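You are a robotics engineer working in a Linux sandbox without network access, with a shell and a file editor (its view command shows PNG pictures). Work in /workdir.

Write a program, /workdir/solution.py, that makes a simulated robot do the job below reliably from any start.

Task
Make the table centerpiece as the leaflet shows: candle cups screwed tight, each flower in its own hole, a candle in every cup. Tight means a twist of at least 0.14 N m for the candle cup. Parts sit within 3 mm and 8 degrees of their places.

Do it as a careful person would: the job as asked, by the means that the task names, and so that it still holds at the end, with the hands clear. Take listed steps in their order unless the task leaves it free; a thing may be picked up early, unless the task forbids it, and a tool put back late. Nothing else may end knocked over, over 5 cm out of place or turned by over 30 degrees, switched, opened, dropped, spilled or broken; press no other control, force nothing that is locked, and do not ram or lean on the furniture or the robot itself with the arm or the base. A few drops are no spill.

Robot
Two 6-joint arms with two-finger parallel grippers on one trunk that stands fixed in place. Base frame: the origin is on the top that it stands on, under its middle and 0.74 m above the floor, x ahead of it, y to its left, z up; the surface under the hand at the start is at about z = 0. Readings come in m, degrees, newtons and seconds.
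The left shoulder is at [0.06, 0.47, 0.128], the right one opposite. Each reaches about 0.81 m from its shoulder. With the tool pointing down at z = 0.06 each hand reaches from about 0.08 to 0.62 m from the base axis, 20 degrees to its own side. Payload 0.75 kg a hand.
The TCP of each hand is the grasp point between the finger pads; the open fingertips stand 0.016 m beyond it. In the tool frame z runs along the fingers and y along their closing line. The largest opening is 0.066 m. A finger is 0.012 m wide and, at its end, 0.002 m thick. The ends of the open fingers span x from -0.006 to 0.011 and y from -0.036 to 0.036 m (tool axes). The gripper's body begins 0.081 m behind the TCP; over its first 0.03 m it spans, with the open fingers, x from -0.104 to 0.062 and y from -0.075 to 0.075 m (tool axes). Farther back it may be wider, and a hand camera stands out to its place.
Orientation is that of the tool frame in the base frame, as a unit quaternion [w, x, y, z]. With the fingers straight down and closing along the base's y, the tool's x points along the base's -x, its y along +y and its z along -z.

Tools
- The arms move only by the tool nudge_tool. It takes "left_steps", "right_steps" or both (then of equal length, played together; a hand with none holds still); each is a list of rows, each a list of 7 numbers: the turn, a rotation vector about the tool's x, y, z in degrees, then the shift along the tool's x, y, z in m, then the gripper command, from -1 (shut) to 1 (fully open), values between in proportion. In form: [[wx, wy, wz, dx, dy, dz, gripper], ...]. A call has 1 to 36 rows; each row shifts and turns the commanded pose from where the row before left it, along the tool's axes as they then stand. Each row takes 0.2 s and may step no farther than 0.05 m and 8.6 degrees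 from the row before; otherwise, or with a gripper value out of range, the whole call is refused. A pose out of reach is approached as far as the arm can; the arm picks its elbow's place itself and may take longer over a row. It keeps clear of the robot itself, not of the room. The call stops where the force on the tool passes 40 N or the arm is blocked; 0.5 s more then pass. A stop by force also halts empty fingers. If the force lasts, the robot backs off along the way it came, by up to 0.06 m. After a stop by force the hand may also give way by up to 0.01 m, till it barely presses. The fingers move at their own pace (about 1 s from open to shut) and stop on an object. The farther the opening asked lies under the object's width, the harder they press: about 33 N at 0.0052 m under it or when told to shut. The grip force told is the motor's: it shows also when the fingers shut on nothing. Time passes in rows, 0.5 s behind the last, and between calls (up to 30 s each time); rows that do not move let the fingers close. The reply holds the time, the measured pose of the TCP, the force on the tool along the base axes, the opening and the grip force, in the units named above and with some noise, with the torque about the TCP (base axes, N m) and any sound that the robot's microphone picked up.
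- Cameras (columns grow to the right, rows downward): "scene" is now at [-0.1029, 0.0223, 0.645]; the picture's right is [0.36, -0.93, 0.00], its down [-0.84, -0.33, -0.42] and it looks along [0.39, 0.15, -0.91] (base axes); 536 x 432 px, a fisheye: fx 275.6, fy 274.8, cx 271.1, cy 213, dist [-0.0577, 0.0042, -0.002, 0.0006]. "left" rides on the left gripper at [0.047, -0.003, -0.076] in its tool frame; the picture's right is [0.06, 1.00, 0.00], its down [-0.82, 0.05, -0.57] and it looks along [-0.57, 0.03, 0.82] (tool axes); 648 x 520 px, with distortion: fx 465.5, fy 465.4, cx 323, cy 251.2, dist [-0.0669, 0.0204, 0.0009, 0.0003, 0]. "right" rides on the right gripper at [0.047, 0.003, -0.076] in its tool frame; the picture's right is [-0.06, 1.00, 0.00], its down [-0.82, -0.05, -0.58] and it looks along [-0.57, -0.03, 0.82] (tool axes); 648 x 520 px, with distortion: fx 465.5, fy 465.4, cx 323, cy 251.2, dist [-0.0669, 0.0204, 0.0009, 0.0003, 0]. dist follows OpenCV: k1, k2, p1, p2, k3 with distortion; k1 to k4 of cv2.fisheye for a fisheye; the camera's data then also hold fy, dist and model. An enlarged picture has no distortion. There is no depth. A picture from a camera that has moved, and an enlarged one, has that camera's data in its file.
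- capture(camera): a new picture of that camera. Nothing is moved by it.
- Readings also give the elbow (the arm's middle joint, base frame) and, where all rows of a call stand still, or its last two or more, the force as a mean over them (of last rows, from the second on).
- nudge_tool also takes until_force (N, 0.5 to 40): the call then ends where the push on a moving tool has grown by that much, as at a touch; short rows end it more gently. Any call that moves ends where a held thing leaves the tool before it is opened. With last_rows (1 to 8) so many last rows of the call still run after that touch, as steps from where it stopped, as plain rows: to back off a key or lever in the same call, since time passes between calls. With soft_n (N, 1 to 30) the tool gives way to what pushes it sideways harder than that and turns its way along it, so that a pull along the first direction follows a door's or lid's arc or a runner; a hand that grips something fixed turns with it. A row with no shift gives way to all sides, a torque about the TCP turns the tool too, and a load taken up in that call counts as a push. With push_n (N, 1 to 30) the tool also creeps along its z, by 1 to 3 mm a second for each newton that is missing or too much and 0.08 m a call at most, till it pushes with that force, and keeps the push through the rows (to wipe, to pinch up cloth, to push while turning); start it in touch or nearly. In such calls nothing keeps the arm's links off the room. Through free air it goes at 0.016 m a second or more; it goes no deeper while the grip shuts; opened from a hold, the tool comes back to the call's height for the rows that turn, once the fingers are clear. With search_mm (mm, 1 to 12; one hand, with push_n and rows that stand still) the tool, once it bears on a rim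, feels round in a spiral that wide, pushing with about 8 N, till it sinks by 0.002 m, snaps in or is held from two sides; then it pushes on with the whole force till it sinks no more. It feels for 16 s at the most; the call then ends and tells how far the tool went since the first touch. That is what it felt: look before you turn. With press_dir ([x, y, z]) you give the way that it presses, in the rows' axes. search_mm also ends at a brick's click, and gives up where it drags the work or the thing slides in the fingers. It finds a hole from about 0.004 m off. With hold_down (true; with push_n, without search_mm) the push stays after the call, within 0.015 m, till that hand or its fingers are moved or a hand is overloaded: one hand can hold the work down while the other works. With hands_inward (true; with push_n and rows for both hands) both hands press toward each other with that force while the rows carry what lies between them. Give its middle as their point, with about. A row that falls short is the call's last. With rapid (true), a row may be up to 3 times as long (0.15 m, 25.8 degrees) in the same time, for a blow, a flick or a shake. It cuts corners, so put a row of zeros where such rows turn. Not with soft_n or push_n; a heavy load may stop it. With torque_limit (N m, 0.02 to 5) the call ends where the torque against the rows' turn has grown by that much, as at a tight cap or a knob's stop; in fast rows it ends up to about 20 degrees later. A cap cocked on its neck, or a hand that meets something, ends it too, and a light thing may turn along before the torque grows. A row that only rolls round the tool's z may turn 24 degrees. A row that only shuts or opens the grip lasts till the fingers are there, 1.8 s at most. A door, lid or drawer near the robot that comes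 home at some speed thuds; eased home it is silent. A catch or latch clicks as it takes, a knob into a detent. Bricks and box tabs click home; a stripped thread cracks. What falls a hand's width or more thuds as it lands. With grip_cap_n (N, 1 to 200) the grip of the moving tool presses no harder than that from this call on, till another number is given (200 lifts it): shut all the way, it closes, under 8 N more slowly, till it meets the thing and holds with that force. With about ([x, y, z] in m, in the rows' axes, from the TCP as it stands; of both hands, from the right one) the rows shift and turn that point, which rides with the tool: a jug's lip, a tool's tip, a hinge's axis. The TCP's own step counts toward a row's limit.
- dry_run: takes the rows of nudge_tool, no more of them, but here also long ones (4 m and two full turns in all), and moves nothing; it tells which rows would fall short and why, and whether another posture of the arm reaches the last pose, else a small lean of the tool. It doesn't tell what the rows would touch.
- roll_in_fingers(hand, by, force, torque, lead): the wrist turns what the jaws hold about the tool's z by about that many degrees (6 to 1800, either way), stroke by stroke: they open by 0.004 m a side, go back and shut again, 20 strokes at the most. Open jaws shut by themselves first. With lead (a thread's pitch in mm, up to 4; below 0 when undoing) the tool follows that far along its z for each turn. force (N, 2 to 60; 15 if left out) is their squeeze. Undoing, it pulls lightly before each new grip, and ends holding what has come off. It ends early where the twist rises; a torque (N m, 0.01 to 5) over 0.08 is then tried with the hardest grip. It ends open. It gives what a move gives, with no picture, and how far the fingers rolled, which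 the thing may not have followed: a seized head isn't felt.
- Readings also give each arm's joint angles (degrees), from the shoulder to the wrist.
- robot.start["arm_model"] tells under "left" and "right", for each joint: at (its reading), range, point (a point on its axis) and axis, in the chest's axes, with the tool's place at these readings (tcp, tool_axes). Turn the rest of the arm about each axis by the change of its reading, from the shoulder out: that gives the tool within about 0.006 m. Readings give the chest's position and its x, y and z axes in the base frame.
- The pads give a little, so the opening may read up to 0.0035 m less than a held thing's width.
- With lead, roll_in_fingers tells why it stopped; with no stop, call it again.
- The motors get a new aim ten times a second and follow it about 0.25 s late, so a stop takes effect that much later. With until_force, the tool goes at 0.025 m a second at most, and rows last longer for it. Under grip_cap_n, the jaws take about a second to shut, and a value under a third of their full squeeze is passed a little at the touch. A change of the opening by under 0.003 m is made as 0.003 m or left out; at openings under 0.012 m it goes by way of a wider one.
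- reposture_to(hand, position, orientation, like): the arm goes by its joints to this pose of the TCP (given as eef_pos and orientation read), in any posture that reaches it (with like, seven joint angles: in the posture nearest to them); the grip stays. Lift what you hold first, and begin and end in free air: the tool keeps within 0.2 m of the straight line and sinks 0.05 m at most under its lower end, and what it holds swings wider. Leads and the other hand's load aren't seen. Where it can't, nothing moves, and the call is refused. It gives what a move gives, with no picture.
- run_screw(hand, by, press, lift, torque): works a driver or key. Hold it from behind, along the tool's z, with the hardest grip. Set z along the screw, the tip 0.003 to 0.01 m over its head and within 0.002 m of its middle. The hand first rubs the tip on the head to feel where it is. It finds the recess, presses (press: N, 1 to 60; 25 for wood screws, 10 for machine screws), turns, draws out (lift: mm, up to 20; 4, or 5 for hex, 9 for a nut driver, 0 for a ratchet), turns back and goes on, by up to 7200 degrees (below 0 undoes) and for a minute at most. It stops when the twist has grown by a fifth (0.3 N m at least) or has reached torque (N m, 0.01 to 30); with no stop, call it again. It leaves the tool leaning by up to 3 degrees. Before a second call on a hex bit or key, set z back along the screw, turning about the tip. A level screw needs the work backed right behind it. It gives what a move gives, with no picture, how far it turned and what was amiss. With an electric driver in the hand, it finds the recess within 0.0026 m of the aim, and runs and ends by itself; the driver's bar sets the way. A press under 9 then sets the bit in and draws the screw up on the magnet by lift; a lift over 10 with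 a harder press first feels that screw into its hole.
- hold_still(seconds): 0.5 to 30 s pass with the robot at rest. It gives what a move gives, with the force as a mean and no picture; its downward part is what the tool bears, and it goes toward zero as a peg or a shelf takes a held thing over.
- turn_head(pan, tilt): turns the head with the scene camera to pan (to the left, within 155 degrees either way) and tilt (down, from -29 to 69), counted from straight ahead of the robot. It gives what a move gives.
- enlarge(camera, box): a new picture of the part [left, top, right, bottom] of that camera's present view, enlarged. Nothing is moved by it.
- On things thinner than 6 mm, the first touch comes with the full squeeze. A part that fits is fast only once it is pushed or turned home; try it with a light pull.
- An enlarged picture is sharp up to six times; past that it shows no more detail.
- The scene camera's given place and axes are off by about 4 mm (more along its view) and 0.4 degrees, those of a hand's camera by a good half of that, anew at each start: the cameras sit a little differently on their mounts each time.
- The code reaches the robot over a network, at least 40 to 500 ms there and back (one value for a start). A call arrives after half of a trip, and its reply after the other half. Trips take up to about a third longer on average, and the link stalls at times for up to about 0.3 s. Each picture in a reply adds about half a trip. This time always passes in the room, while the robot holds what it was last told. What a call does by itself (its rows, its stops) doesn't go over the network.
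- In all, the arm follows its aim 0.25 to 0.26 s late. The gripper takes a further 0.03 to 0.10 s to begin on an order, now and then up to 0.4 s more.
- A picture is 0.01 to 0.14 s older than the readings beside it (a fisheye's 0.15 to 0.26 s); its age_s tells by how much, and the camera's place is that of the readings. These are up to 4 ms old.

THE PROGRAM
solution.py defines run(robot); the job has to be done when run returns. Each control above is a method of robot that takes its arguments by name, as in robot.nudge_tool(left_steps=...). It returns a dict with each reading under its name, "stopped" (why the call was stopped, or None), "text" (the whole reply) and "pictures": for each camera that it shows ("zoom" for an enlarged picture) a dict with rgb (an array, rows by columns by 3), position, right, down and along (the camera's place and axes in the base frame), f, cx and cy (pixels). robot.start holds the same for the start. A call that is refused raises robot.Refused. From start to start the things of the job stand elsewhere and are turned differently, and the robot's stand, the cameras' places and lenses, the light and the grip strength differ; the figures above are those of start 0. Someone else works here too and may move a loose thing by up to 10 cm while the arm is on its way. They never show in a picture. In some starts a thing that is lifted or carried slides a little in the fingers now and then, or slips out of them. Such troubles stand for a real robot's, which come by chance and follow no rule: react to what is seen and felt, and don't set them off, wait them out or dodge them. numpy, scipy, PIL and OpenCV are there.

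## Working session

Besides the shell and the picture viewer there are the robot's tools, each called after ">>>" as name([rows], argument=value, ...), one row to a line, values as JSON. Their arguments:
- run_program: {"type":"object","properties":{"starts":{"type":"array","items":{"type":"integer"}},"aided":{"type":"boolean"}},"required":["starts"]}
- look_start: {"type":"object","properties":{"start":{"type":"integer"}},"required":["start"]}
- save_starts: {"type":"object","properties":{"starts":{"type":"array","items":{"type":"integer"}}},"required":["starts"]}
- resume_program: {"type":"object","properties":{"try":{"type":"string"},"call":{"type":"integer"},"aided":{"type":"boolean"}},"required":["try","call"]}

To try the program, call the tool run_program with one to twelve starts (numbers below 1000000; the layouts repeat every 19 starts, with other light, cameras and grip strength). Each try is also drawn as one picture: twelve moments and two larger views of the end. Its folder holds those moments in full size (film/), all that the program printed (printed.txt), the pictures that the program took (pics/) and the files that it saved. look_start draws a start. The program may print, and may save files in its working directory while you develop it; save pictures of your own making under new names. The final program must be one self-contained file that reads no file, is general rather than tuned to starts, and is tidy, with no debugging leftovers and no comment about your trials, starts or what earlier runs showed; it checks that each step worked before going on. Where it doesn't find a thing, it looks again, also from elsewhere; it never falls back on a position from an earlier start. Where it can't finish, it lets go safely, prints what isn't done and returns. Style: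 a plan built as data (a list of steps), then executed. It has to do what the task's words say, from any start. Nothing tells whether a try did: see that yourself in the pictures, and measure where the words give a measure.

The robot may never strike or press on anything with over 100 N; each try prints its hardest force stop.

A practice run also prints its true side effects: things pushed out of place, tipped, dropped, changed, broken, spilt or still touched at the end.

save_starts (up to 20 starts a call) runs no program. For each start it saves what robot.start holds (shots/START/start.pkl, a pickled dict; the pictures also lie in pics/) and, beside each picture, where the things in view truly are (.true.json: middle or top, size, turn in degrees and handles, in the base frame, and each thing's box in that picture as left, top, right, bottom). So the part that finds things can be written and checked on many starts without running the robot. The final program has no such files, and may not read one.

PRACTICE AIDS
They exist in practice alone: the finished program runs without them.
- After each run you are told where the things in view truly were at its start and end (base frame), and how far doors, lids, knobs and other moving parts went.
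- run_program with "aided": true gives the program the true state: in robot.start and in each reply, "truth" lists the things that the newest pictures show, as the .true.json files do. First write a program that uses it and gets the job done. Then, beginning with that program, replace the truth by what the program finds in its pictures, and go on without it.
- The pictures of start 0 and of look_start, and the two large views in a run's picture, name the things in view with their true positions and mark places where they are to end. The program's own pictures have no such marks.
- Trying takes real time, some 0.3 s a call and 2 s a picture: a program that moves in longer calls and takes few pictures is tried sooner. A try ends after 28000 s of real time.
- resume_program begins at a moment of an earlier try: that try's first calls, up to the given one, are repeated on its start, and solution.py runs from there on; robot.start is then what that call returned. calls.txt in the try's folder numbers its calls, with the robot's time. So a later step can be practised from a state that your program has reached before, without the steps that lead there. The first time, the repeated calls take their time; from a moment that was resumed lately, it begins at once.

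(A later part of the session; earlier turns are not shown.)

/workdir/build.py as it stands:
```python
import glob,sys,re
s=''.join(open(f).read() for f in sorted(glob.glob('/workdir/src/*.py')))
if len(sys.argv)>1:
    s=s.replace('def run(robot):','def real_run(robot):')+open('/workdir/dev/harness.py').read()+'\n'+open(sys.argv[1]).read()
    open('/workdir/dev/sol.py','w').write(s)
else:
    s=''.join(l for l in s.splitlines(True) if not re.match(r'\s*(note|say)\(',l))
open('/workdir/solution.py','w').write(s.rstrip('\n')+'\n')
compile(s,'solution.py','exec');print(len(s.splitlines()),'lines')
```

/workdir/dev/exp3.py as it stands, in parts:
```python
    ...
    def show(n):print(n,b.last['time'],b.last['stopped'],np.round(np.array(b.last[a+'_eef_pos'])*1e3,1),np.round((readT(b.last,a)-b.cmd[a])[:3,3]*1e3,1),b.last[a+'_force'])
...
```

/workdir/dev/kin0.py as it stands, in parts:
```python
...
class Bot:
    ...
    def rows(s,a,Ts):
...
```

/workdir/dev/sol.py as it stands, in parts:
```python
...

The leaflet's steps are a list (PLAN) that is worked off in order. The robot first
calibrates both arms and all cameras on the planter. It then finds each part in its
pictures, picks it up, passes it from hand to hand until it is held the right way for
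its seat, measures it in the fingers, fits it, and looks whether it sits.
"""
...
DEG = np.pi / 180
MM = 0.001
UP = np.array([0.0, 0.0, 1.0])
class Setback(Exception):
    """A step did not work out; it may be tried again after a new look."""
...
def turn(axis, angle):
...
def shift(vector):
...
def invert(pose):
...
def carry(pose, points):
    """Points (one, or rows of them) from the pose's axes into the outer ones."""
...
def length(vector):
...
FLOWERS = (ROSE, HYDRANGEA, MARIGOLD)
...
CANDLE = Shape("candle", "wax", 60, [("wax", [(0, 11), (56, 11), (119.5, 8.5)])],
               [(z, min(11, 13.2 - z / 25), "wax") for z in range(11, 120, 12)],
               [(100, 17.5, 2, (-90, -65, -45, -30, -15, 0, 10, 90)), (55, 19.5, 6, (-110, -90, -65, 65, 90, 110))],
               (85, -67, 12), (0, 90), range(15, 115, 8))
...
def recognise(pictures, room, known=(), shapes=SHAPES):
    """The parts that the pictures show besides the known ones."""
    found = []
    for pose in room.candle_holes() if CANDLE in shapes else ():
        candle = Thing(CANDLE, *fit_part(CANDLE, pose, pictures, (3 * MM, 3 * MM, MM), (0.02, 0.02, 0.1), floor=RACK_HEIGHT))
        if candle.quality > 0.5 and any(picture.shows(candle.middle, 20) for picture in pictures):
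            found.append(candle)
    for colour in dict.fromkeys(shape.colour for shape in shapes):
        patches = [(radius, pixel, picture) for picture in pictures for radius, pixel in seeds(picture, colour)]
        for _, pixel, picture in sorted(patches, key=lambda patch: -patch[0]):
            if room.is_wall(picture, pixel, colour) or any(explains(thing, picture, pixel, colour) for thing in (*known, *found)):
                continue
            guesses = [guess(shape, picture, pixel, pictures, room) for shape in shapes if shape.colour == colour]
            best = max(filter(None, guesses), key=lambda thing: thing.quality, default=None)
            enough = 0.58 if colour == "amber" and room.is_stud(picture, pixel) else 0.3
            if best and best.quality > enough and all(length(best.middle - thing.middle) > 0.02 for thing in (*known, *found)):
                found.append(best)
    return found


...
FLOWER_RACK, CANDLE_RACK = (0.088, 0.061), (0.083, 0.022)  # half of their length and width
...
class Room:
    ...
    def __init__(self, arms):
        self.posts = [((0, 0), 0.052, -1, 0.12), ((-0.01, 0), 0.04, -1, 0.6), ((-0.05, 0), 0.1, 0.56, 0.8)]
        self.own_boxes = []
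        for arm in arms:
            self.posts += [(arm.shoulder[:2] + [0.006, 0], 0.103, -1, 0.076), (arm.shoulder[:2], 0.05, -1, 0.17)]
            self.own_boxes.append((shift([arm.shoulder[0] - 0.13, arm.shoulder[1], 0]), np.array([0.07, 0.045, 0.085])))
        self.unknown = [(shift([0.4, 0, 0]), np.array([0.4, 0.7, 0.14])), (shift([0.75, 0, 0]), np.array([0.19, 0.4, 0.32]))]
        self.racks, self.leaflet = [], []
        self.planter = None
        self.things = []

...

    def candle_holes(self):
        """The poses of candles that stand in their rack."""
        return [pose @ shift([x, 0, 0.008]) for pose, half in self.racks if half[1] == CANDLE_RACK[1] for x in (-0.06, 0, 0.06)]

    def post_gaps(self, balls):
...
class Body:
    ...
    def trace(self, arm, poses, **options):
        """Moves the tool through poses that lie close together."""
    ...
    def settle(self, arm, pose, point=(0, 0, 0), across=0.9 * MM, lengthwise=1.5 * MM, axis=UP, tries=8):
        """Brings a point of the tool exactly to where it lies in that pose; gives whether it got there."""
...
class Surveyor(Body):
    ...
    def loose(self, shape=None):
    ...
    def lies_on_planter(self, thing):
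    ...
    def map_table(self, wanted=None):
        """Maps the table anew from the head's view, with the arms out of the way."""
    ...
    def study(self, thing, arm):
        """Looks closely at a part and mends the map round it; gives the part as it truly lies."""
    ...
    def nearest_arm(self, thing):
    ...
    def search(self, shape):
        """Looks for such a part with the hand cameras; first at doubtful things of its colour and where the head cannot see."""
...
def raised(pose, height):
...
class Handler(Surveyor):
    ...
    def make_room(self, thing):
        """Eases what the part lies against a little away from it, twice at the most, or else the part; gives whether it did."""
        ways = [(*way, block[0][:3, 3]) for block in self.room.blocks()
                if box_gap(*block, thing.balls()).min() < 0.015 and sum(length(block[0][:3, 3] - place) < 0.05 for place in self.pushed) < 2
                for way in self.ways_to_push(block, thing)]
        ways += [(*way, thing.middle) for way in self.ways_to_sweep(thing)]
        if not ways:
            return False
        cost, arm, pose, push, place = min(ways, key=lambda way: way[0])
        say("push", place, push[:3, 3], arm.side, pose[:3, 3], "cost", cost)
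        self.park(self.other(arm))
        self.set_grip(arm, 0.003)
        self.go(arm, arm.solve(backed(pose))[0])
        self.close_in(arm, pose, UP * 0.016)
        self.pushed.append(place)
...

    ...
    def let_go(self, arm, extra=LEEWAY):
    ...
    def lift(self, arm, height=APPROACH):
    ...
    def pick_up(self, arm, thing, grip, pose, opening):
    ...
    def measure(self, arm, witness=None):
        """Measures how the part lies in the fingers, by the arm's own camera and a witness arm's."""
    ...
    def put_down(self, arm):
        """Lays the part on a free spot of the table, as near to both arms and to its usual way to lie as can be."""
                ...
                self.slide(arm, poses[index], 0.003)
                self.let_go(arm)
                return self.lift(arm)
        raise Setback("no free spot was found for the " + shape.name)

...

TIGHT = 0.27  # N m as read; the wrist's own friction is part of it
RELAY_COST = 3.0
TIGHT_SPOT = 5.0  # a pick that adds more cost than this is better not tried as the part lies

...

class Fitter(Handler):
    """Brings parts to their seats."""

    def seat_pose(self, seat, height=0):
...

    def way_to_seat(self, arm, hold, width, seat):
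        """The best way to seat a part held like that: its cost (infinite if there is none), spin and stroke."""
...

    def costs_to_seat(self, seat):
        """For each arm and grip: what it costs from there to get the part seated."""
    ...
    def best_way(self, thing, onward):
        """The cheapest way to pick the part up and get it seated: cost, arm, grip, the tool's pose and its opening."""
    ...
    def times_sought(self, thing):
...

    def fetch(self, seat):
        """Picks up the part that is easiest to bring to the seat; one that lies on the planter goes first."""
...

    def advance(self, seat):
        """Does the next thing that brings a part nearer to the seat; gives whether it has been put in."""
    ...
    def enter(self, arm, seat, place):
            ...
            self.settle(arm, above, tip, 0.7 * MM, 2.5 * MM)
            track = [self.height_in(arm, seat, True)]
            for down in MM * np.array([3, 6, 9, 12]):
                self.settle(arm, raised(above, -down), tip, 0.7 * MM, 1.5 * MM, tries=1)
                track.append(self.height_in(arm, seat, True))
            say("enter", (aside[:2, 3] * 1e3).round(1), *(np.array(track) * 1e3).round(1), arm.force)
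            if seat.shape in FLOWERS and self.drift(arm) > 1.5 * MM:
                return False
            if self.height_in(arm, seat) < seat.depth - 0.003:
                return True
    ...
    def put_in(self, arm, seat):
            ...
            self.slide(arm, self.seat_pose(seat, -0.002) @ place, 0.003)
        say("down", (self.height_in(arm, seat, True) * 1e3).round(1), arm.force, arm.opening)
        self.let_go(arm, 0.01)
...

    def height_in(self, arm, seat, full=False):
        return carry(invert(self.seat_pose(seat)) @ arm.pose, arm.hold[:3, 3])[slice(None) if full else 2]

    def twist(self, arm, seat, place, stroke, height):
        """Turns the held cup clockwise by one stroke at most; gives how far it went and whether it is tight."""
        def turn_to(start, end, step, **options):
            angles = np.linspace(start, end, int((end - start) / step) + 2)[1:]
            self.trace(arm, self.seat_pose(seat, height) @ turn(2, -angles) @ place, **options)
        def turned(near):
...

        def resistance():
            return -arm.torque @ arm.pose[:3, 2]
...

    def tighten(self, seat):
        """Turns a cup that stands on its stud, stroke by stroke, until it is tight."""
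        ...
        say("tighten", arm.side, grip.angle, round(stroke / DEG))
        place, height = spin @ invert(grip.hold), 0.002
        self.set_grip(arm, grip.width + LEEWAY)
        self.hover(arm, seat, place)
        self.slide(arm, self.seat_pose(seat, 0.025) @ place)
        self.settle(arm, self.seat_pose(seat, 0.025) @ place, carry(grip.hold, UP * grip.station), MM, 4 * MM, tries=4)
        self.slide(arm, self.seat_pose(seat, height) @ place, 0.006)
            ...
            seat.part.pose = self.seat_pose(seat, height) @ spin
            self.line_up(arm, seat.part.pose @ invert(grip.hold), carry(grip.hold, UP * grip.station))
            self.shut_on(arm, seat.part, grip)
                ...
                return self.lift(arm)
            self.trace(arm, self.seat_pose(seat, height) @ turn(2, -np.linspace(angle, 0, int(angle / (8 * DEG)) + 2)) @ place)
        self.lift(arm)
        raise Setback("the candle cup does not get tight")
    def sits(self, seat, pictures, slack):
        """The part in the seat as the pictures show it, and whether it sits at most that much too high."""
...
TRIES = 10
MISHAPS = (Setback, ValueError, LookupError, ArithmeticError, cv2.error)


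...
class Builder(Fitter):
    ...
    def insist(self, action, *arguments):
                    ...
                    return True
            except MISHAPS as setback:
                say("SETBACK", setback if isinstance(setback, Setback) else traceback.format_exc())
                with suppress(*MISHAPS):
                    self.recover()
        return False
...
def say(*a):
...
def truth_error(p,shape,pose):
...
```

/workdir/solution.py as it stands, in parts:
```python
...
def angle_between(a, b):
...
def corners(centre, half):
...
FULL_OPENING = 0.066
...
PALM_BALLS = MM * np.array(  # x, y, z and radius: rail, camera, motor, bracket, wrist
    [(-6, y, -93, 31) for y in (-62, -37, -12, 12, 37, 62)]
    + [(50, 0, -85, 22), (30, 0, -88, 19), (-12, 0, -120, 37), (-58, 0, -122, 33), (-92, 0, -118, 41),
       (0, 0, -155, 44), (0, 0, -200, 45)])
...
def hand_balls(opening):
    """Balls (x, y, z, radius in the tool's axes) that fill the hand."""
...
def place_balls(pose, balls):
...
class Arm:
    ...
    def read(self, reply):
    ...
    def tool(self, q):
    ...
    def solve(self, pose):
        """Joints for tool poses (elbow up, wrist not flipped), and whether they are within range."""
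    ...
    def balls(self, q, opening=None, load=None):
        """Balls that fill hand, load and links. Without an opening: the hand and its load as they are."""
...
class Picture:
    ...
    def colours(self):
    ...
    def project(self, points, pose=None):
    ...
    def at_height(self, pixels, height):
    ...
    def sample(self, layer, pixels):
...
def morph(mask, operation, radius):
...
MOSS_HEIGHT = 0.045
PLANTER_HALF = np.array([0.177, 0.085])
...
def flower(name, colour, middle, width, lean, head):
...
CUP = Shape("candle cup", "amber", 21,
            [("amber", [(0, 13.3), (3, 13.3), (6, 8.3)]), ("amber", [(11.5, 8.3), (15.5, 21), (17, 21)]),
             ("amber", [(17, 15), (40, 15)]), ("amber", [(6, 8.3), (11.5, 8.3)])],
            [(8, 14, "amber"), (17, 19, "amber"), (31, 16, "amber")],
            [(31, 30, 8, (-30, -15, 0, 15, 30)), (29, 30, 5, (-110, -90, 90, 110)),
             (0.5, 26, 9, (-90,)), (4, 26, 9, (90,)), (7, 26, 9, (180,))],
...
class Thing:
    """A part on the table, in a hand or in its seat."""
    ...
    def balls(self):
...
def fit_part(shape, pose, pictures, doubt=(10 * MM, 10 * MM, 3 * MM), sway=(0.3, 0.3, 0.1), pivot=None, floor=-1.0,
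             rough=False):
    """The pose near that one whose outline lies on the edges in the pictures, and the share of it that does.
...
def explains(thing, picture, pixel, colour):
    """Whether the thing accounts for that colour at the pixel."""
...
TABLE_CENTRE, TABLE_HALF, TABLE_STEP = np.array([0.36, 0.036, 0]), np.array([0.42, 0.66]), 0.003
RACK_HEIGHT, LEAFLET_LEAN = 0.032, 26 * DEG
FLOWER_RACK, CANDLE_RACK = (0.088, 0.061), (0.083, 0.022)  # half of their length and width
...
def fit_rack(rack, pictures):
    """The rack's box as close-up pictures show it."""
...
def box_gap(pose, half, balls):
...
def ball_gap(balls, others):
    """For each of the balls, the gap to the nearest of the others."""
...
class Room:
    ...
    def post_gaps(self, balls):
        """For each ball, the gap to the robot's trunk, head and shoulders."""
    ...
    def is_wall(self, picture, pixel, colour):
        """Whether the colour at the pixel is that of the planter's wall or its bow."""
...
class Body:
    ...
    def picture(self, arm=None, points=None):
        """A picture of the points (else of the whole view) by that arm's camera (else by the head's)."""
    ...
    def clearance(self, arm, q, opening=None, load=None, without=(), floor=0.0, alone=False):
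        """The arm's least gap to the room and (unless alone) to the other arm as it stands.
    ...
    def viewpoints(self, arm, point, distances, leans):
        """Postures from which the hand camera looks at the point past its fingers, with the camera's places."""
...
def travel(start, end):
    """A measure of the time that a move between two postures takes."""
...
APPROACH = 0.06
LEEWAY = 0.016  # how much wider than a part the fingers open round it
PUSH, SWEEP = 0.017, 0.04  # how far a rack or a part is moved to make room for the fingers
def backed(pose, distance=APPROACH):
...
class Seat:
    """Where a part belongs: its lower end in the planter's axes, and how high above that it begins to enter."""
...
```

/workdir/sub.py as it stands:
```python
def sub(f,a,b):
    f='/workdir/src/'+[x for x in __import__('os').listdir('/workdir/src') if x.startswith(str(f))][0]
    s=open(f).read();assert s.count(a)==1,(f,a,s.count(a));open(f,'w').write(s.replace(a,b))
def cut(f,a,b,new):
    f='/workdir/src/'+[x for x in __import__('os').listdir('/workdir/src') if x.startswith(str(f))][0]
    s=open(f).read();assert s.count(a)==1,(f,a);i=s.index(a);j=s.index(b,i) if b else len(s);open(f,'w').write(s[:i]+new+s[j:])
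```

View /workdir/v/a.png

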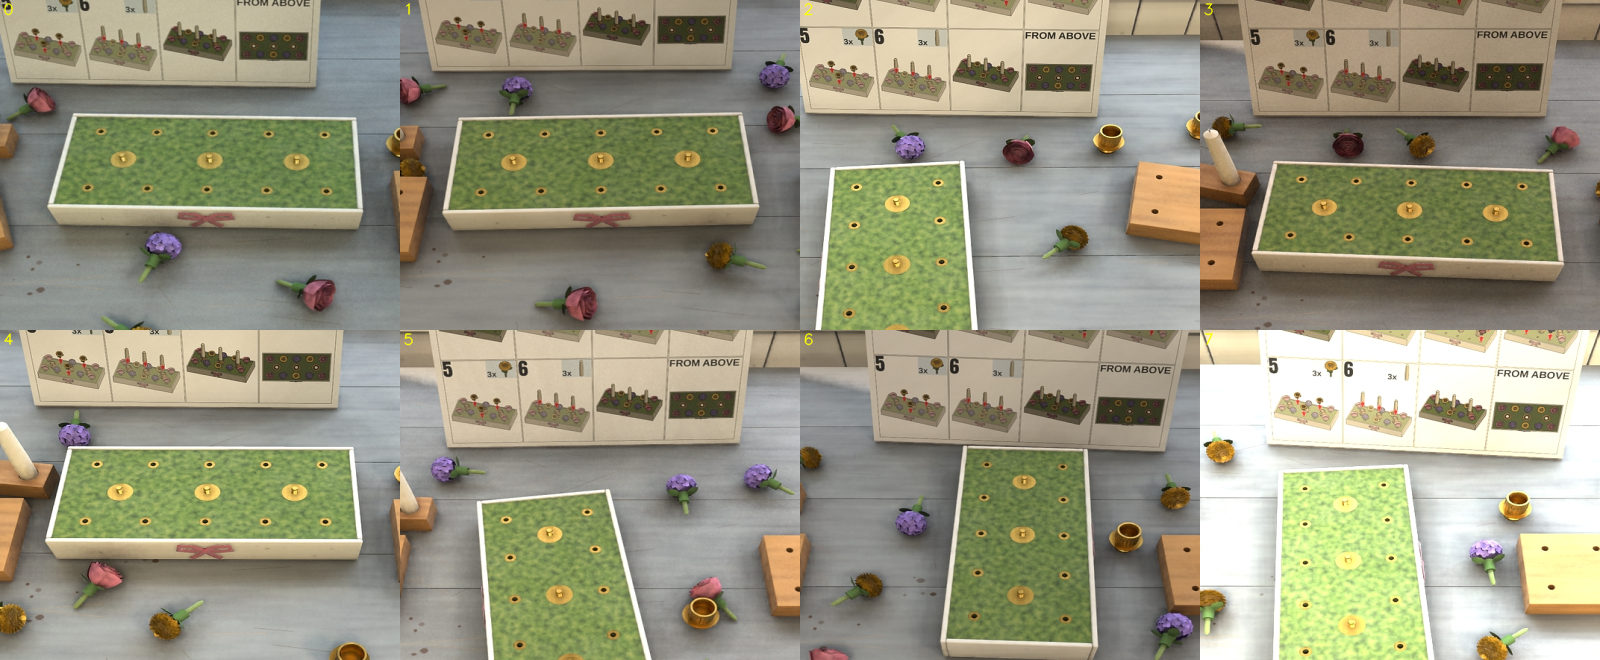

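View /workdir/runs/042_start40/film.png

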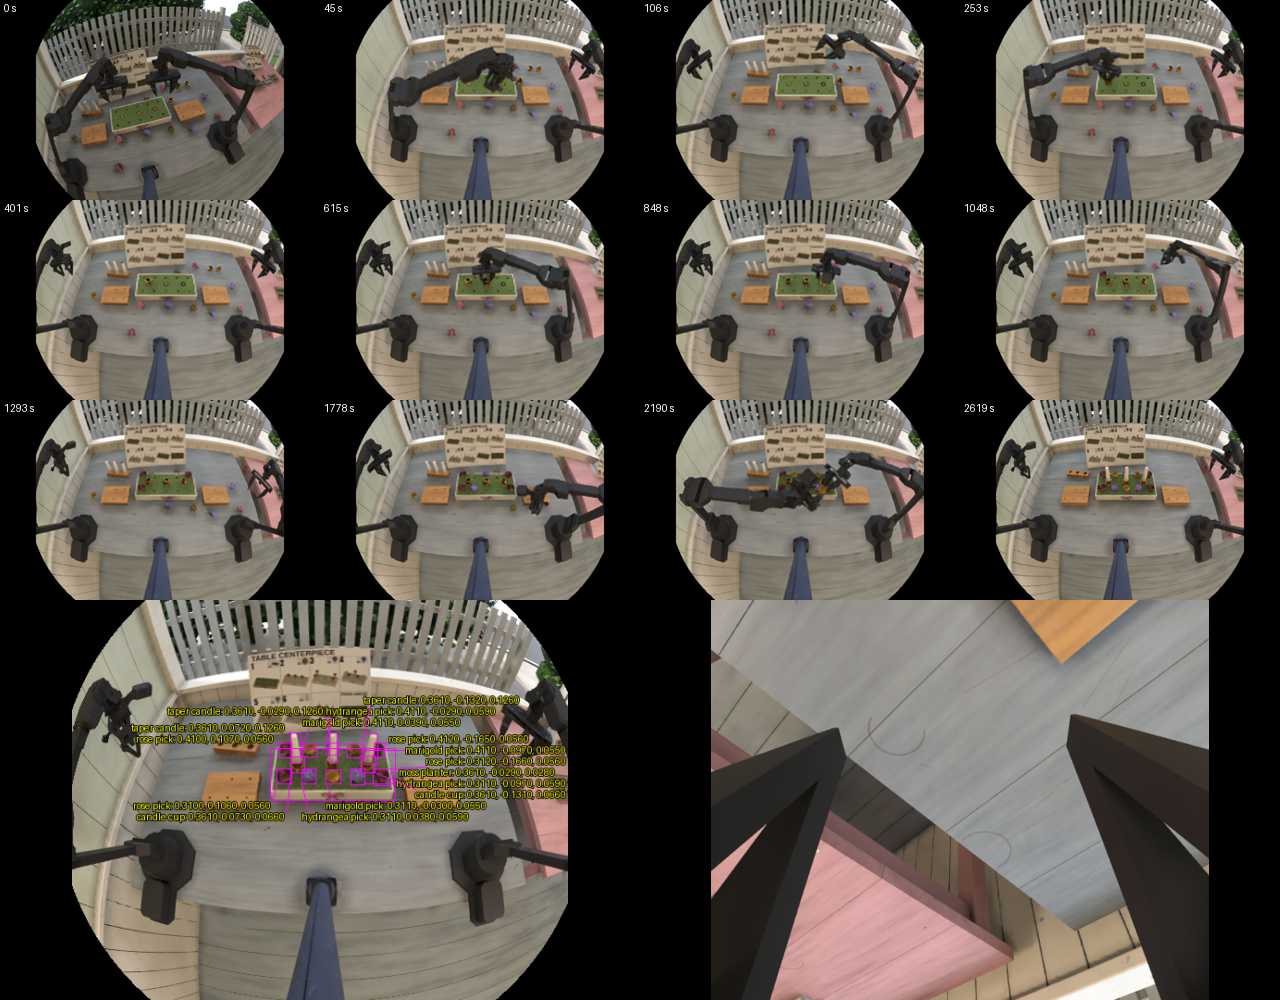

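```bash
cd /workdir; cp -r src dev/src_042; cat > /tmp/e1.py <<'E'
from sub import *
# header
sub(10,'''The leaflet's steps are a list (PLAN) that is worked off in order. The robot first
calibrates both arms and all cameras on the planter. It then finds each part in its
pictures, picks it up, passes it from hand to hand until it is held the right way for
its seat, measures it in the fingers, fits it, and looks whether it sits.''',
'''The leaflet's steps are a list (see make_plan) that is worked off in order. The robot
first calibrates both arms and all cameras on the planter. It then finds each part in
its pictures, picks it up, passes it from hand to hand until it is held the right way
for its seat, measures it in the fingers, fits it, and looks whether it sits.''')
# candles stood on the table
sub(60,'''        self.racks, self.leaflet = [], []
''','''        self.racks, self.leaflet = [], []
        self.stands = []  # where a candle has been stood on the table
''')
sub(60,'''    def candle_holes(self):
        """The poses of candles that stand in their rack."""
        return [pose @ shift([x, 0, 0.008]) for pose, half in self.racks if half[1] == CANDLE_RACK[1] for x in (-0.06, 0, 0.06)]
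''','''    def candle_places(self):
        """The poses in which candles may stand: the holes of their rack, and where one has been put."""
        racks = [pose for pose, half in self.racks if half[1] == CANDLE_RACK[1]]
        return [pose @ shift([x, 0, 0.008]) for pose in racks for x in (-0.06, 0, 0.06)] + self.stands
''')
sub(50,'room.candle_holes()','room.candle_places()')
sub(70,'room.candle_holes()','room.candle_places()')
sub(80,'''                self.let_go(arm)
                return self.lift(arm)
        raise Setback("no free spot''','''                if shape is CANDLE and parts[index, 2, 2] > 0.9:
                    self.room.stands.append(parts[index])
                self.let_go(arm)
                return self.lift(arm)
        raise Setback("no free spot''')
sub(80,'''        cost, arm, pose, push, place = min(ways, key=lambda way: way[0])
        say("push", place, push[:3, 3], arm.side, pose[:3, 3], "cost", cost)''','''        _, arm, pose, push, place = min(ways, key=lambda way: way[0])
        say("push", place, push[:3, 3], arm.side, pose[:3, 3], "cost", _)''')
# fetch
cut(85,'    def fetch(self, seat):','    def advance(self, seat):','''    def hindrance(self, thing, onward):
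        """What it would cost to pick the part up without the loose part that is most in the way, and that part."""
        found = []
        for other in self.loose():
            if other is not thing and length(other.middle - thing.middle) < 0.13:
                self.room.things.remove(other)
                found.append((self.best_way(thing, onward)[0], other))
                self.room.things.append(other)
        return min(found, key=lambda pair: pair[0], default=(np.inf, None))

    def choose(self, shape, onward):
        """The part that is easiest to get seated, and the arm for it; one that lies on the planter goes first."""
        if not self.loose(shape):
            self.search(shape)
        elif min(map(self.times_sought, self.loose(shape))) % 4 == 3:
            with suppress(Setback):
                self.search(shape)
        ways = {thing: self.best_way(thing, onward) for thing in self.loose(shape)}
        thing = min(ways, key=lambda thing: ways[thing][0] - 3 * thing.quality - 5 * self.lies_on_planter(thing)
                    + 2 * self.times_sought(thing))
        return thing, ways[thing][1]

    def fetch(self, seat):
        """Picks up a part for the seat. If that lies in a tight spot, makes room or picks up what is in the way."""
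        self.map_table(seat.shape)
        onward = self.costs_to_seat(seat)
        thing, arm = self.choose(seat.shape, onward)
        failures = self.times_sought(thing)
        self.sought.append(thing.middle)
        thing = self.study(thing, arm)
        cost, arm, grip, pose, opening = self.best_way(thing, onward)
        cramped = cost > onward.min() + TIGHT_SPOT
        if (cramped or failures % 3 == 2) and self.make_room(thing):
            return
        easier, other = self.hindrance(thing, onward) if cramped else (cost, None)
        if easier < cost - TIGHT_SPOT:
            say("in the way", other.shape.name, other.middle, easier, cost)
            thing = self.study(other, self.nearest_arm(other))
            cost, arm, grip, pose, opening = self.best_way(thing, np.zeros((len(self.arms), len(thing.shape.grips))))
        if grip is None:
            raise Setback("the " + thing.shape.name + " cannot be reached")
        say("pick", thing.shape.name, thing.middle, "tilt", round(np.arccos(thing.pose[2, 2]) / DEG), "q", round(thing.quality, 2), arm.side, grip.station, grip.angle, "cost", round(cost, 2), "open", opening, truth_error(self.last_picture, thing.shape, thing.pose))
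        self.pick_up(arm, thing, grip, pose, opening)
        if thing.shape in FLOWERS and self.lies_on_planter(thing) and thing.pose[2, 2] < 0.9:
            self.put_down(arm)
        else:
            self.measure(arm)

''')
# enter
sub(85,'''            track = [self.height_in(arm, seat, True)]
            for down in MM * np.array([3, 6, 9, 12]):
                self.settle(arm, raised(above, -down), tip, 0.7 * MM, 1.5 * MM, tries=1)
                track.append(self.height_in(arm, seat, True))
            say("enter", (aside[:2, 3] * 1e3).round(1), *(np.array(track) * 1e3).round(1), arm.force)
''','''            for down in MM * np.array([3, 6, 9, 12]):
                self.settle(arm, raised(above, -down), tip, 0.7 * MM, 1.5 * MM, tries=1)
            say("enter", (aside[:2, 3] * 1e3).round(1), (self.in_seat(seat, arm.pose @ arm.hold) * 1e3).round(1), arm.force)
''')
sub(85,'if self.height_in(arm, seat) < seat.depth - 0.003:','if self.in_seat(seat, arm.pose @ arm.hold)[2] < seat.depth - 0.003:')
sub(85,'say("down", (self.height_in(arm, seat, True) * 1e3)','say("down", (self.in_seat(seat, arm.pose @ arm.hold) * 1e3)')
cut(85,'    def height_in(self','    def twist(','')
sub(85,'''    def way_to_seat(self, arm''','''    def in_seat(self, seat, pose):
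        """Where a part in that pose has its lower end, counted from its place in the seat."""
        return carry(invert(self.seat_pose(seat)), pose[:3, 3])

    def way_to_seat(self, arm''')
# twist
cut(85,'        def resistance():','    def tighten(','''        angle, short_steps, readings = 0, 0, [0.0, -arm.torque @ arm.pose[:3, 2]]
        while angle < stroke - DEG and not is_tight(readings):
            short_steps = 3 if readings[-1] > FREE_TWIST else max(short_steps - 1, 0)
            goal = min(angle + (3 if short_steps else 90) * DEG, stroke)
            try:
                turn_to(angle, goal, **({} if short_steps else {"torque_limit": FREE_TWIST}))
                angle = goal
            except Setback:
                angle, short_steps = max(turned(goal), angle + 2 * DEG), 5
            readings.append(-arm.torque @ arm.pose[:3, 2])
            say("twist", "%.0f" % (angle / DEG), "tz %.2f" % readings[-1], (self.in_seat(seat, arm.pose @ arm.hold) * 1e3).round(1), arm.opening, self.peek(arm, seat) if is_tight(readings) else "")
            if arm.opening < 0.025:
                raise Setback("the fingers slid off the candle cup")
        return angle, is_tight(readings)

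''')
sub(85,'''        def turn_to(start, end, step, **options):
            angles = np.linspace(start, end, int((end - start) / step) + 2)[1:]''','''        def turn_to(start, end, **options):
            angles = np.linspace(start, end, int((end - start) / (6 * DEG)) + 2)[1:]''')
sub(85,'''TIGHT = 0.27  # N m as read; the wrist's own friction is part of it
RELAY_COST = 3.0
''','''FREE_TWIST, TIGHT_TWIST = 0.11, 0.27  # N m as read; the wrist's own friction is part of them
LEAD = 1.5 * MM  # of the studs' thread
RELAY_COST = 3.0  # of one hand starting a cup on its stud for the other to tighten
''')
sub(85,'''class Fitter(Handler):''','''def is_tight(readings):
    """Whether the twist has been high twice running or very high once; a single high reading may be friction."""
    return min(readings[-2:]) >= TIGHT_TWIST or readings[-1] >= 1.4 * TIGHT_TWIST


class Fitter(Handler):''')
sub(85,'''        place, height = spin @ invert(grip.hold), 0.002
''','''        place, station = spin @ invert(grip.hold), carry(grip.hold, UP * grip.station)
        height = np.clip(self.in_seat(seat, seat.part.pose)[2], 2 * MM, 5 * MM)
''')
sub(85,'''@ place, carry(grip.hold, UP * grip.station), MM, 4 * MM, tries=4)''','''@ place, station, MM, 4 * MM, tries=4)''')
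sub(85,'''@ invert(grip.hold), carry(grip.hold, UP * grip.station))''','''@ invert(grip.hold), station)''')
sub(85,'''            self.trace(arm, self.seat_pose(seat, height) @ turn(2, -np.linspace(angle, 0, int(angle / (8 * DEG)) + 2)) @ place)
''','''            height = max(height - LEAD * angle / (2 * np.pi), 2 * MM)
            way_back = np.linspace(angle, 0, int(angle / (8 * DEG)) + 2)
            self.trace(arm, self.seat_pose(seat, height) @ turn(2, -way_back) @ place)
''')
# plan
sub(90,'''MISHAPS = (Setback, ValueError, LookupError, ArithmeticError, cv2.error)
''','')
sub(90,'''            except MISHAPS as setback:
                say("SETBACK", setback if isinstance(setback, Setback) else traceback.format_exc())
                with suppress(*MISHAPS):
''','''            except Exception as setback:  # whatever it was, the hands have to get clear
                print(f"Setback: {setback}")
                say("SETBACK", setback if isinstance(setback, Setback) else traceback.format_exc())
                with suppress(Exception):
''')
E
python3 /tmp/e1.py 2>&1 || PYTHONPATH=/workdir python3 /tmp/e1.py; grep -n "TIGHT\b" src/*.py; python3 build.py; awk 'length>120 {print FILENAME": "FNR": "$0}' src/*.py | grep -v ": *say(\|: *note(" | cut -c5-
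```

```text
2160 lines
30_picture.py: 118:         "wood": [np.maximum(np.minimum(warm - 0.15, rosy - 0.02), np.minimum(glare, -0.25 - cool)), -0.18 - cool, cool + 0.85],
40_planter.py: 39:     """The holes near that pose, told by their brass rings or, in glare, by their dark middles: their places and pixels."""
40_planter.py: 126:         red, bare = (np.mean(picture.sample(picture.colours[colour], picture.project(points)) > 0) for colour in ("pink", "wax"))
45_things.py: 24:     grips: (z, width, depth beyond the TCP, angles for hold_pose); leans: how it may lie, the usual way first. All in mm and degrees.
45_things.py: 48:         return invert(hold)[2, 3] > lowest * MM and least - slack <= np.arctan2(-hold[0, 2], -hold[2, 2]) / DEG <= most + slack
45_things.py: 61: HYDRANGEA = flower("hydrangea", "purple", 58, 39, 90, [(41, 8), (46, 15.5), (53, 19.5), (62, 19.5), (69, 15.5), (74, 7)])
50_seeing.py: 37:     return offsets[best] + 0.5 * band * (inner + outer)[rows, best], strength[rows, best] > 0.4, values[:, :reach].mean(1) < -0.6
50_seeing.py: 41:     """How far out from each pixel (in pixels) the nearest sharp step in brightness or colour lies, and whether there is one."""
50_seeing.py: 44:     tones = sum(picture.sample(picture.tones, np.clip(lines + aside * normals[:, None, ::-1] * [1, -1], 0, picture.size - 1))
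50_seeing.py: 79:                 rows.append(np.concatenate([np.cross(spots - centre, across), across, np.eye(3)[[piece % 3] * len(spots)]], 1)[clear])
50_seeing.py: 90:             step = np.linalg.lstsq(np.concatenate([rows * trust[:, None], prior / spread[:, None], [[*pose[:3, 2] / DEG, *[0] * 6]]]),
50_seeing.py: 122:         mask |= morph(morph(mask, cv2.MORPH_OPEN, 2), cv2.MORPH_CLOSE, span) & morph(picture.colours["green"] > 0, cv2.MORPH_DILATE, 3)
50_seeing.py: 146:     possible = (np.abs(middles - TABLE_CENTRE)[:, :2] < TABLE_HALF - 0.04).all(1) & (sunk | (over > -0.005)) & (over < 0.046)
50_seeing.py: 152:     odd = np.where(sunk, 0.15 * (over > -0.02), 0.12 * shape.rest_is_odd + np.clip(10 * over, 0, 0.3) + 0.2 * shape.rest_is_odd * (shape is CANDLE))
50_seeing.py: 169:         ranks[(poses[:, :3, 2] @ poses[index, :3, 2] > alike) & (length(poses[:, :3, 3] - poses[index, :3, 3]) < 0.02)] = -np.inf
50_seeing.py: 178:         candle = Thing(CANDLE, *fit_part(CANDLE, pose, pictures, (3 * MM, 3 * MM, MM), (0.02, 0.02, 0.1), floor=RACK_HEIGHT))
50_seeing.py: 184:             if room.is_wall(picture, pixel, colour) or any(explains(thing, picture, pixel, colour) for thing in (*known, *found)):
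50_seeing.py: 189:             if best and best.quality > enough and all(length(best.middle - thing.middle) > 0.02 for thing in (*known, *found)):
50_seeing.py: 206:     """How a part may lie in the fingers if it has slid or swung there. The pale candle is told by its edges, not its colour."""
50_seeing.py: 274:         inside, wider = (cv2.boxFilter(turned, -1, tuple(sides.tolist()), normalize=False) for sides in (inner, inner + 6))
50_seeing.py: 306:     """A box for the leaflet, which leans back from its lower edge, or None. Its paper is a little yellower than the table."""
50_seeing.py: 311:     poses, eye, scores = shift(np.stack([x, y, 0 * x], 1)) @ turn(2, angle) @ turn(1, LEAFLET_LEAN), pictures[0].origin, 0
50_seeing.py: 317:         columns, rows = np.moveaxis(np.clip(np.round(cells / TABLE_STEP), 0, np.array(paper.shape[::-1]) - 1).astype(int), -1, 0)
60_motion.py: 25:         self.unknown = [(shift([0.4, 0, 0]), np.array([0.4, 0.7, 0.14])), (shift([0.75, 0, 0]), np.array([0.19, 0.4, 0.32]))]
60_motion.py: 33:         planter = [] if self.planter is None else [(self.planter.pose @ shift(-UP * MOSS_HEIGHT), np.append(PLANTER_HALF, MOSS_HEIGHT))]
60_motion.py: 73:         spots = carry(invert(self.planter.pose), picture.at_height(pixel, np.arange(0, MOSS_HEIGHT + 0.001, 0.003)[:, None]))
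60_motion.py: 75:         return (wall & ((colour == "wax") | (colour == "pink") & (np.abs(spots[:, 0]) < 0.03) & (spots[:, 1] < 0))).any()
60_motion.py: 201:         guarded = self.room.post_gaps(place_balls(arm.tool(q - arm.offset), hand_balls(FULL_OPENING)[:-len(PALM_BALLS)]))
60_motion.py: 202:         return np.minimum(self.room.gaps(arm.balls(q, opening, load), without, floor, extra).min(-1), guarded.min(-1) - 0.004)
70_survey.py: 23:             options.append(self.viewpoints(arm, carry(planter.pose, [x, 0, 0]), (0.24, 0.33), DEG * np.array([15, 32, 48]))[0])
70_survey.py: 109:         return [thing for thing in self.room.things if not thing.seat and not thing.holder and shape in (None, thing.shape)]
70_survey.py: 112:         """A doubtful part counts unless a close look has refuted it, or it lies on the planter without being the kind in work."""
70_survey.py: 113:         refuted = any(other.shape is thing.shape and length(other.middle - thing.middle) < 0.025 for other in self.refuted)
70_survey.py: 125:         tiles = [self.picture(points=corners([x, y, 0], [0.19, 0.23, 0])) for x in (0.14, 0.48) for y in (0.42, 0, -0.42)]
70_survey.py: 150:                 apart = np.min([angle_between(eyes - point, seen.origin - point) for seen in pictures] or [np.ones(len(q))], 0)
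70_survey.py: 151:                 ranks = costs + 0.5 * travel(arm.q, q) + 12 * np.maximum(38 * DEG - apart, 0) + self.chance.uniform(0, 0.4, len(q))
70_survey.py: 172:         room.racks = [fit_rack(rack, pictures) if box_gap(*rack, thing.balls()).min() < 0.04 else rack for rack in room.racks]
70_survey.py: 177:             if other is thing or any(new.shape.colour == other.shape.colour and length(new.middle - other.middle) < 0.035 for new in found):
70_survey.py: 191:         """Looks for such a part with the hand cameras; first at doubtful things of its colour and where the head cannot see."""
80_handling.py: 32:             (np.eye(4), width, taker, grip.width + LEEWAY), (np.eye(4), width, backed(taker, 0.02), grip.width + LEEWAY),
80_handling.py: 34:         gaps = ball_gap(place_balls(taker_pose, hand_balls(taker_width)), place_balls(giver_pose, hand_balls(giver_width)))
80_handling.py: 59:                 short = np.maximum(MM - (balls[..., 2] - balls[..., 3]).min(1), 0)  # by so much the fingertips stay off the table
80_handling.py: 61:                 gap = np.min([self.clearance(arm, arm.solve(backed(ends, back))[0], opening, without=[thing], floor=-0.003, alone=True)
80_handling.py: 69:         """Ways to push the block away from the part with shut fingers: cost, arm, the tool's first pose and the push."""
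80_handling.py: 79:         behind = carry(wall, [(-half[axis] - PUSH / 2, y, 0.016) for y in np.linspace(-1, 1, 9) * (half[1 - axis] - 0.004)])
80_handling.py: 80:         crowding = 100 * max(PUSH / 2 - self.room.gaps(np.pad(behind, ((0, 0), (0, 1)))).min(), 0) + 2 * (half[1] != FLOWER_RACK[1])
80_handling.py: 86:             costs = crowding + strain + 20 * np.abs(y - carry(invert(wall), thing.middle)[1] / 2) + np.abs(sway) - 100 * np.minimum(gap, 0.008)
80_handling.py: 100:         before, halfway, after = (np.minimum(self.room.gaps(place_balls(shift(way * ahead), balls), [thing], -1).min(1), 0.08)
80_handling.py: 107:         gap[ok] = np.min([self.clearance(arm, arm.solve(stage[ok])[0], 0, without=without, alone=True) for stage, without in (
80_handling.py: 114:         """Eases what the part lies against a little away from it, twice at the most, or else the part; gives whether it did."""
80_handling.py: 116:                 if box_gap(*block, thing.balls()).min() < 0.015 and sum(length(block[0][:3, 3] - place) < 0.05 for place in self.pushed) < 2
80_handling.py: 207:         """How far the held flower has moved in the fingers since it was measured. Before moss a stem doesn't show, but petals do."""
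80_handling.py: 276:         spots = self.chance.normal([0.25, 0, 0], [0.1, 0.17, 0], (count, 3)) + UP * (shape.rest_heights[rests, None] + MM)
85_fitting.py: 52:             gap = np.min([self.clearance(arm, arm.solve(raised(poses[ok], height))[0], width + 0.01, without=[seat.part], alone=True)
85_fitting.py: 235:         ways = [(*self.way_to_seat(arm, grip.hold, grip.width, seat), arm, grip) for arm in self.arms for grip in CUP.seating_grips]
85_fitting.py: 236:         cost, spin, stroke, arm, grip = min(ways, key=lambda way: way[0] + 0.01 * abs(way[4].angle) + self.chance.uniform(0, self.whim))
90_plan.py: 15:     candles = [Seat(CANDLE, f"cup {number}", cup.place + UP * 17.5 * MM, 22.5 * MM, cup) for number, cup in enumerate(cups, 1)]
```

```bash
cd /workdir; cat > /tmp/e2.py <<'E'
import glob
R={}
def r(f,n,new,count=1):R.setdefault(f,[]).append((n,count,new.lstrip('\n')))
r(30,118,'''
        "wood": [np.maximum(np.minimum(warm - 0.15, rosy - 0.02), np.minimum(glare, -0.25 - cool)),
                 -0.18 - cool, cool + 0.85],''')
r(40,39,'''
    """The places and pixels of the holes near that pose, told by their brass rings or their dark middles."""''')
r(40,126,'''
        pixels = picture.project(points)
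        red, bare = (np.mean(picture.sample(picture.colours[colour], pixels) > 0) for colour in ("pink", "wax"))''')
r(45,23,'''
    All figures are in mm and degrees.
    pieces: convex profiles (z, radius) with their colour; balls: (z, radius, colour) that fill it;
    grips: (z, width, depth beyond the TCP, angles for hold_pose); seating: see can_seat;
    leans: how it may lie, the usual way first; stations: where along it its colour may be spotted.''',2)
r(45,48,'''
        angle = np.arctan2(-hold[0, 2], -hold[2, 2]) / DEG
        return invert(hold)[2, 3] > lowest * MM and least - slack <= angle <= most + slack''')
r(45,61,'''
HYDRANGEA = flower("hydrangea", "purple", 58, 39, 90,
                   [(41, 8), (46, 15.5), (53, 19.5), (62, 19.5), (69, 15.5), (74, 7)])''')
r(50,37,'''
    missing = values[:, :reach].mean(1) < -0.6
    return offsets[best] + 0.5 * band * (inner + outer)[rows, best], strength[rows, best] > 0.4, missing''')
r(50,41,'''
    """How far out from each pixel the nearest sharp step in brightness or colour lies, and whether there is one."""''')
r(50,44,'''
    sideways = normals[:, None, ::-1] * [1, -1]
    tones = sum(picture.sample(picture.tones, np.clip(lines + aside * sideways, 0, picture.size - 1))''')
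r(50,79,'''
                swelling = np.eye(3)[[piece % 3] * len(spots)]
                rows.append(np.concatenate([np.cross(spots - centre, across), across, swelling], 1)[clear])''')
r(50,88,'''
        no_spin = [[*pose[:3, 2] / DEG, *[0] * 6]]
        for loose in (reach, reach / 2, reach / 3):
            trust = weights / (1 + ((rows @ step - misses) / loose) ** 2) / 2
            step = np.linalg.lstsq(np.concatenate([rows * trust[:, None], prior / spread[:, None], no_spin]),''',3)
r(50,122,'''
        leaves = morph(picture.colours["green"] > 0, cv2.MORPH_DILATE, 3)
        mask |= morph(morph(mask, cv2.MORPH_OPEN, 2), cv2.MORPH_CLOSE, span) & leaves''')
r(50,146,'''
    on_table = (np.abs(middles - TABLE_CENTRE)[:, :2] < TABLE_HALF - 0.04).all(1)
    possible = on_table & (sunk | (over > -0.005)) & (over < 0.046)''')
r(50,152,'''
    odd = np.where(sunk, 0.15 * (over > -0.02),
                   (0.32 if shape is CANDLE else 0.12) * shape.rest_is_odd + np.clip(10 * over, 0, 0.3))''')
r(50,169,'''
        close = length(poses[:, :3, 3] - poses[index, :3, 3]) < 0.02
        ranks[close & (poses[:, :3, 2] @ poses[index, :3, 2] > alike)] = -np.inf''')
r(50,178,'''
        fit = fit_part(CANDLE, pose, pictures, (3 * MM, 3 * MM, MM), (0.02, 0.02, 0.1), floor=RACK_HEIGHT)
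        candle = Thing(CANDLE, *fit)''')
r(50,184,'''
            things = (*known, *found)
            if room.is_wall(picture, pixel, colour) or any(explains(thing, picture, pixel, colour) for thing in things):''')
r(50,189,'''
            if best and best.quality > enough and all(length(best.middle - thing.middle) > 0.02 for thing in things):''')
r(50,206,'''
    """How a part may lie in the fingers if it has slid or swung there. The pale candle is told by its edges."""''')
r(50,274,'''
        inside, wider = (cv2.boxFilter(turned, -1, tuple(sides.tolist()), normalize=False)
                         for sides in (inner, inner + 6))''')
r(50,306,'''
    """A box for the leaflet, or None. It leans back from its lower edge and is a little yellower than the table."""''')
r(50,311,'''
    poses = shift(np.stack([x, y, 0 * x], 1)) @ turn(2, angle) @ turn(1, LEAFLET_LEAN)
    eye, scores = pictures[0].origin, 0''')
r(50,317,'''
        cells = np.clip(np.round(cells / TABLE_STEP), 0, np.array(paper.shape[::-1]) - 1).astype(int)
        scores = scores + sign * paper[cells[..., 1], cells[..., 0]].mean(1) / 2''',2)
r(60,25,'''
        self.unknown = [(shift([0.4, 0, 0]), np.array([0.4, 0.7, 0.14])),  # kept clear of till the table is mapped
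                        (shift([0.75, 0, 0]), np.array([0.19, 0.4, 0.32]))]''')
r(60,33,'''
        if self.planter is None:
            return self.racks
        return [*self.racks, (self.planter.pose @ shift(-UP * MOSS_HEIGHT), np.append(PLANTER_HALF, MOSS_HEIGHT))]''',2)
r(60,73,'''
        heights = np.arange(0, MOSS_HEIGHT + 0.001, 0.003)[:, None]
        spots = carry(invert(self.planter.pose), picture.at_height(pixel, heights))''')
r(60,75,'''
        bow = (np.abs(spots[:, 0]) < 0.03) & (spots[:, 1] < 0)
        return (wall & ((colour == "wax") | (colour == "pink") & bow)).any()''')
r(60,201,'''
        fingers = place_balls(arm.tool(q - arm.offset), hand_balls(FULL_OPENING)[:-len(PALM_BALLS)])
        return np.minimum(self.room.gaps(arm.balls(q, opening, load), without, floor, extra).min(-1),
                          self.room.post_gaps(fingers).min(-1) - 0.004)''',2)
r(70,23,'''
            point = carry(planter.pose, [x, 0, 0])
            options.append(self.viewpoints(arm, point, (0.24, 0.33), DEG * np.array([15, 32, 48]))[0])''')
r(70,109,'''
        return [thing for thing in self.room.things if not (thing.seat or thing.holder) and shape in (None, thing.shape)]''')
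r(70,112,'''
        """A doubtful part counts unless a close look has refuted it, or it is on the planter and not wanted now."""
        refuted = any(other.shape is thing.shape and length(other.middle - thing.middle) < 0.025
                      for other in self.refuted)''',2)
r(70,125,'''
        tiles = [self.picture(points=corners([x, y, 0], [0.19, 0.23, 0]))
                 for x in (0.14, 0.48) for y in (0.42, 0, -0.42)]''')
r(70,150,'''
                angles = [angle_between(eyes - point, seen.origin - point) for seen in pictures]
                apart = np.min(angles or [np.ones(len(q))], 0)
                ranks = (costs + 0.5 * travel(arm.q, q) + 12 * np.maximum(38 * DEG - apart, 0)
                         + self.chance.uniform(0, 0.4, len(q)))''',2)
r(70,172,'''
        room.racks = [fit_rack(rack, pictures) if box_gap(*rack, thing.balls()).min() < 0.04 else rack
                      for rack in room.racks]''')
r(70,177,'''
            if other is thing or any(new.shape.colour == other.shape.colour and length(new.middle - other.middle) < 0.035
                                     for new in found):''')
r(70,191,'''
        """Looks for such a part by hand camera; first at doubtful things of its colour and where the head can't see."""''')
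r(80,32,'''
            (np.eye(4), width, taker, grip.width + LEEWAY),
            (np.eye(4), width, backed(taker, 0.02), grip.width + LEEWAY),
            (np.eye(4), width + 0.01, taker, grip.width),
            (backed(np.eye(4), 0.02), width + 0.01, taker, grip.width)):
        gaps = ball_gap(place_balls(taker_pose, hand_balls(taker_width)),
                        place_balls(giver_pose, hand_balls(giver_width)))''',3)
r(80,59,'''
                short = np.maximum(MM - (balls[..., 2] - balls[..., 3]).min(1), 0)  # keeps the fingertips off the table''')
r(80,61,'''
                stages = [arm.solve(backed(ends, back))[0] for back in (0, 0.02, APPROACH)]
                gap = np.min([self.clearance(arm, stage, opening, without=[thing], floor=-0.003, alone=True)
                              for stage in stages], 0)''',2)
r(80,69,'''
        """Ways to push the block away from the part with shut fingers: cost, arm, the tool's first pose, the push."""''')
r(80,79,'''
        behind = carry(wall, [(-half[axis] - PUSH / 2, spot * (half[1 - axis] - 0.004), 0.016)
                              for spot in np.linspace(-1, 1, 9)])
        crowding = 100 * max(PUSH / 2 - self.room.gaps(np.pad(behind, ((0, 0), (0, 1)))).min(), 0)
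        effort = (crowding + 2 * (half[1] != FLOWER_RACK[1]) + np.abs(sway)
                  + 20 * np.abs(y - carry(invert(wall), thing.middle)[1] / 2))''',2)
r(80,86,'''
            costs = effort + strain - 100 * np.minimum(gap, 0.008)''')
r(80,100,'''
        swept = [place_balls(shift(way * ahead), balls) for way in (0, SWEEP / 2, SWEEP)]
        before, halfway, after = (np.minimum(self.room.gaps(stage, [thing], -1).min(1), 0.08) for stage in swept)''',2)
r(80,107,'''
        stages = ((poses, ()), (backed(poses, 0.008), ()), (backed(poses), ()), (pushes @ poses, [thing]))
        gap[ok] = np.min([self.clearance(arm, arm.solve(stage[ok])[0], 0, without=without, alone=True)
                          for stage, without in stages], 0)''',2)
r(80,114,'''
        """Eases what the part lies against away from it, twice at the most, or else the part; gives whether it did."""''')
r(80,116,'''
                if box_gap(*block, thing.balls()).min() < 0.015
                and sum(length(block[0][:3, 3] - place) < 0.05 for place in self.pushed) < 2''')
r(80,207,'''
        """How far the held flower has moved in the fingers, told by its petals; before moss a stem doesn't show."""''')
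r(80,276,'''
        spots = self.chance.normal([0.25, 0, 0], [0.1, 0.17, 0], (count, 3))
        spots[:, 2] = shape.rest_heights[rests] + MM''')
r(85,52,'''
            stages = [arm.solve(raised(poses[ok], height))[0] for height in heights]
            gap = np.min([self.clearance(arm, stage, width + 0.01, without=[seat.part], alone=True)
                          for stage in stages], 0)''',2)
r(85,235,'''
        ways = [(*self.way_to_seat(arm, grip.hold, grip.width, seat), arm, grip)
                for arm in self.arms for grip in CUP.seating_grips]
        cost, spin, stroke, arm, grip = min(
            ways, key=lambda way: way[0] + 0.01 * abs(way[4].angle) + self.chance.uniform(0, self.whim))''',2)
r(90,15,'''
    candles = [Seat(CANDLE, f"cup {number}", cup.place + UP * 17.5 * MM, 22.5 * MM, cup)
               for number, cup in enumerate(cups, 1)]''')
for f,edits in R.items():
    p=glob.glob(f'/workdir/src/{f}_*')[0];L=open(p).read().split('\n')
    for n,c,new in sorted(edits,reverse=True):
        if c>1:print(f,n,'<<',[l.strip()[:45] for l in L[n-1:n-1+c]])
        L[n-1:n-1+c]=new.split('\n')
    open(p,'w').write('\n'.join(L))
E
python3 /tmp/e2.py; python3 build.py; awk 'length>120 {print FNR": "$0}' solution.py
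```

```text
45 23 << ['pieces: convex profiles (z, radius) with thei', 'grips: (z, width, depth beyond the TCP, angle']
50 317 << ['columns, rows = np.moveaxis(np.clip(np.round(', 'scores = scores + sign * paper[rows, columns]']
50 88 << ['for loose in (reach, reach / 2, reach / 3):', 'trust = weights / (1 + ((rows @ step - misses', 'step = np.linalg.lstsq(np.concatenate([rows *']
60 201 << ['guarded = self.room.post_gaps(place_balls(arm', 'return np.minimum(self.room.gaps(arm.balls(q,']
60 33 << ['planter = [] if self.planter is None else [(s', 'return self.racks + planter']
70 150 << ['apart = np.min([angle_between(eyes - point, s', 'ranks = costs + 0.5 * travel(arm.q, q) + 12 *']
70 112 << ['"""A doubtful part counts unless a close look', 'refuted = any(other.shape is thing.shape and ']
80 107 << ['gap[ok] = np.min([self.clearance(arm, arm.sol', '(poses, ()), (backed(poses, 0.008), ()), (bac']
80 100 << ['before, halfway, after = (np.minimum(self.roo', 'for way in (0, SWEEP / 2, SWEEP))']
80 79 << ['behind = carry(wall, [(-half[axis] - PUSH / 2', 'crowding = 100 * max(PUSH / 2 - self.room.gap']
80 61 << ['gap = np.min([self.clearance(arm, arm.solve(b', 'for back in (0, 0.02, APPROACH)], 0)']
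80 32 << ['(np.eye(4), width, taker, grip.width + LEEWAY', '(np.eye(4), width + 0.01, taker, grip.width),', 'gaps = ball_gap(place_balls(taker_pose, hand_']
85 235 << ['ways = [(*self.way_to_seat(arm, grip.hold, gr', 'cost, spin, stroke, arm, grip = min(ways, key']
85 52 << ['gap = np.min([self.clearance(arm, arm.solve(r', 'for height in heights], 0)']
2204 lines
1390:         return [thing for thing in self.room.things if not (thing.seat or thing.holder) and shape in (None, thing.shape)]
1463:             if other is thing or any(new.shape.colour == other.shape.colour and length(new.middle - other.middle) < 0.035
```

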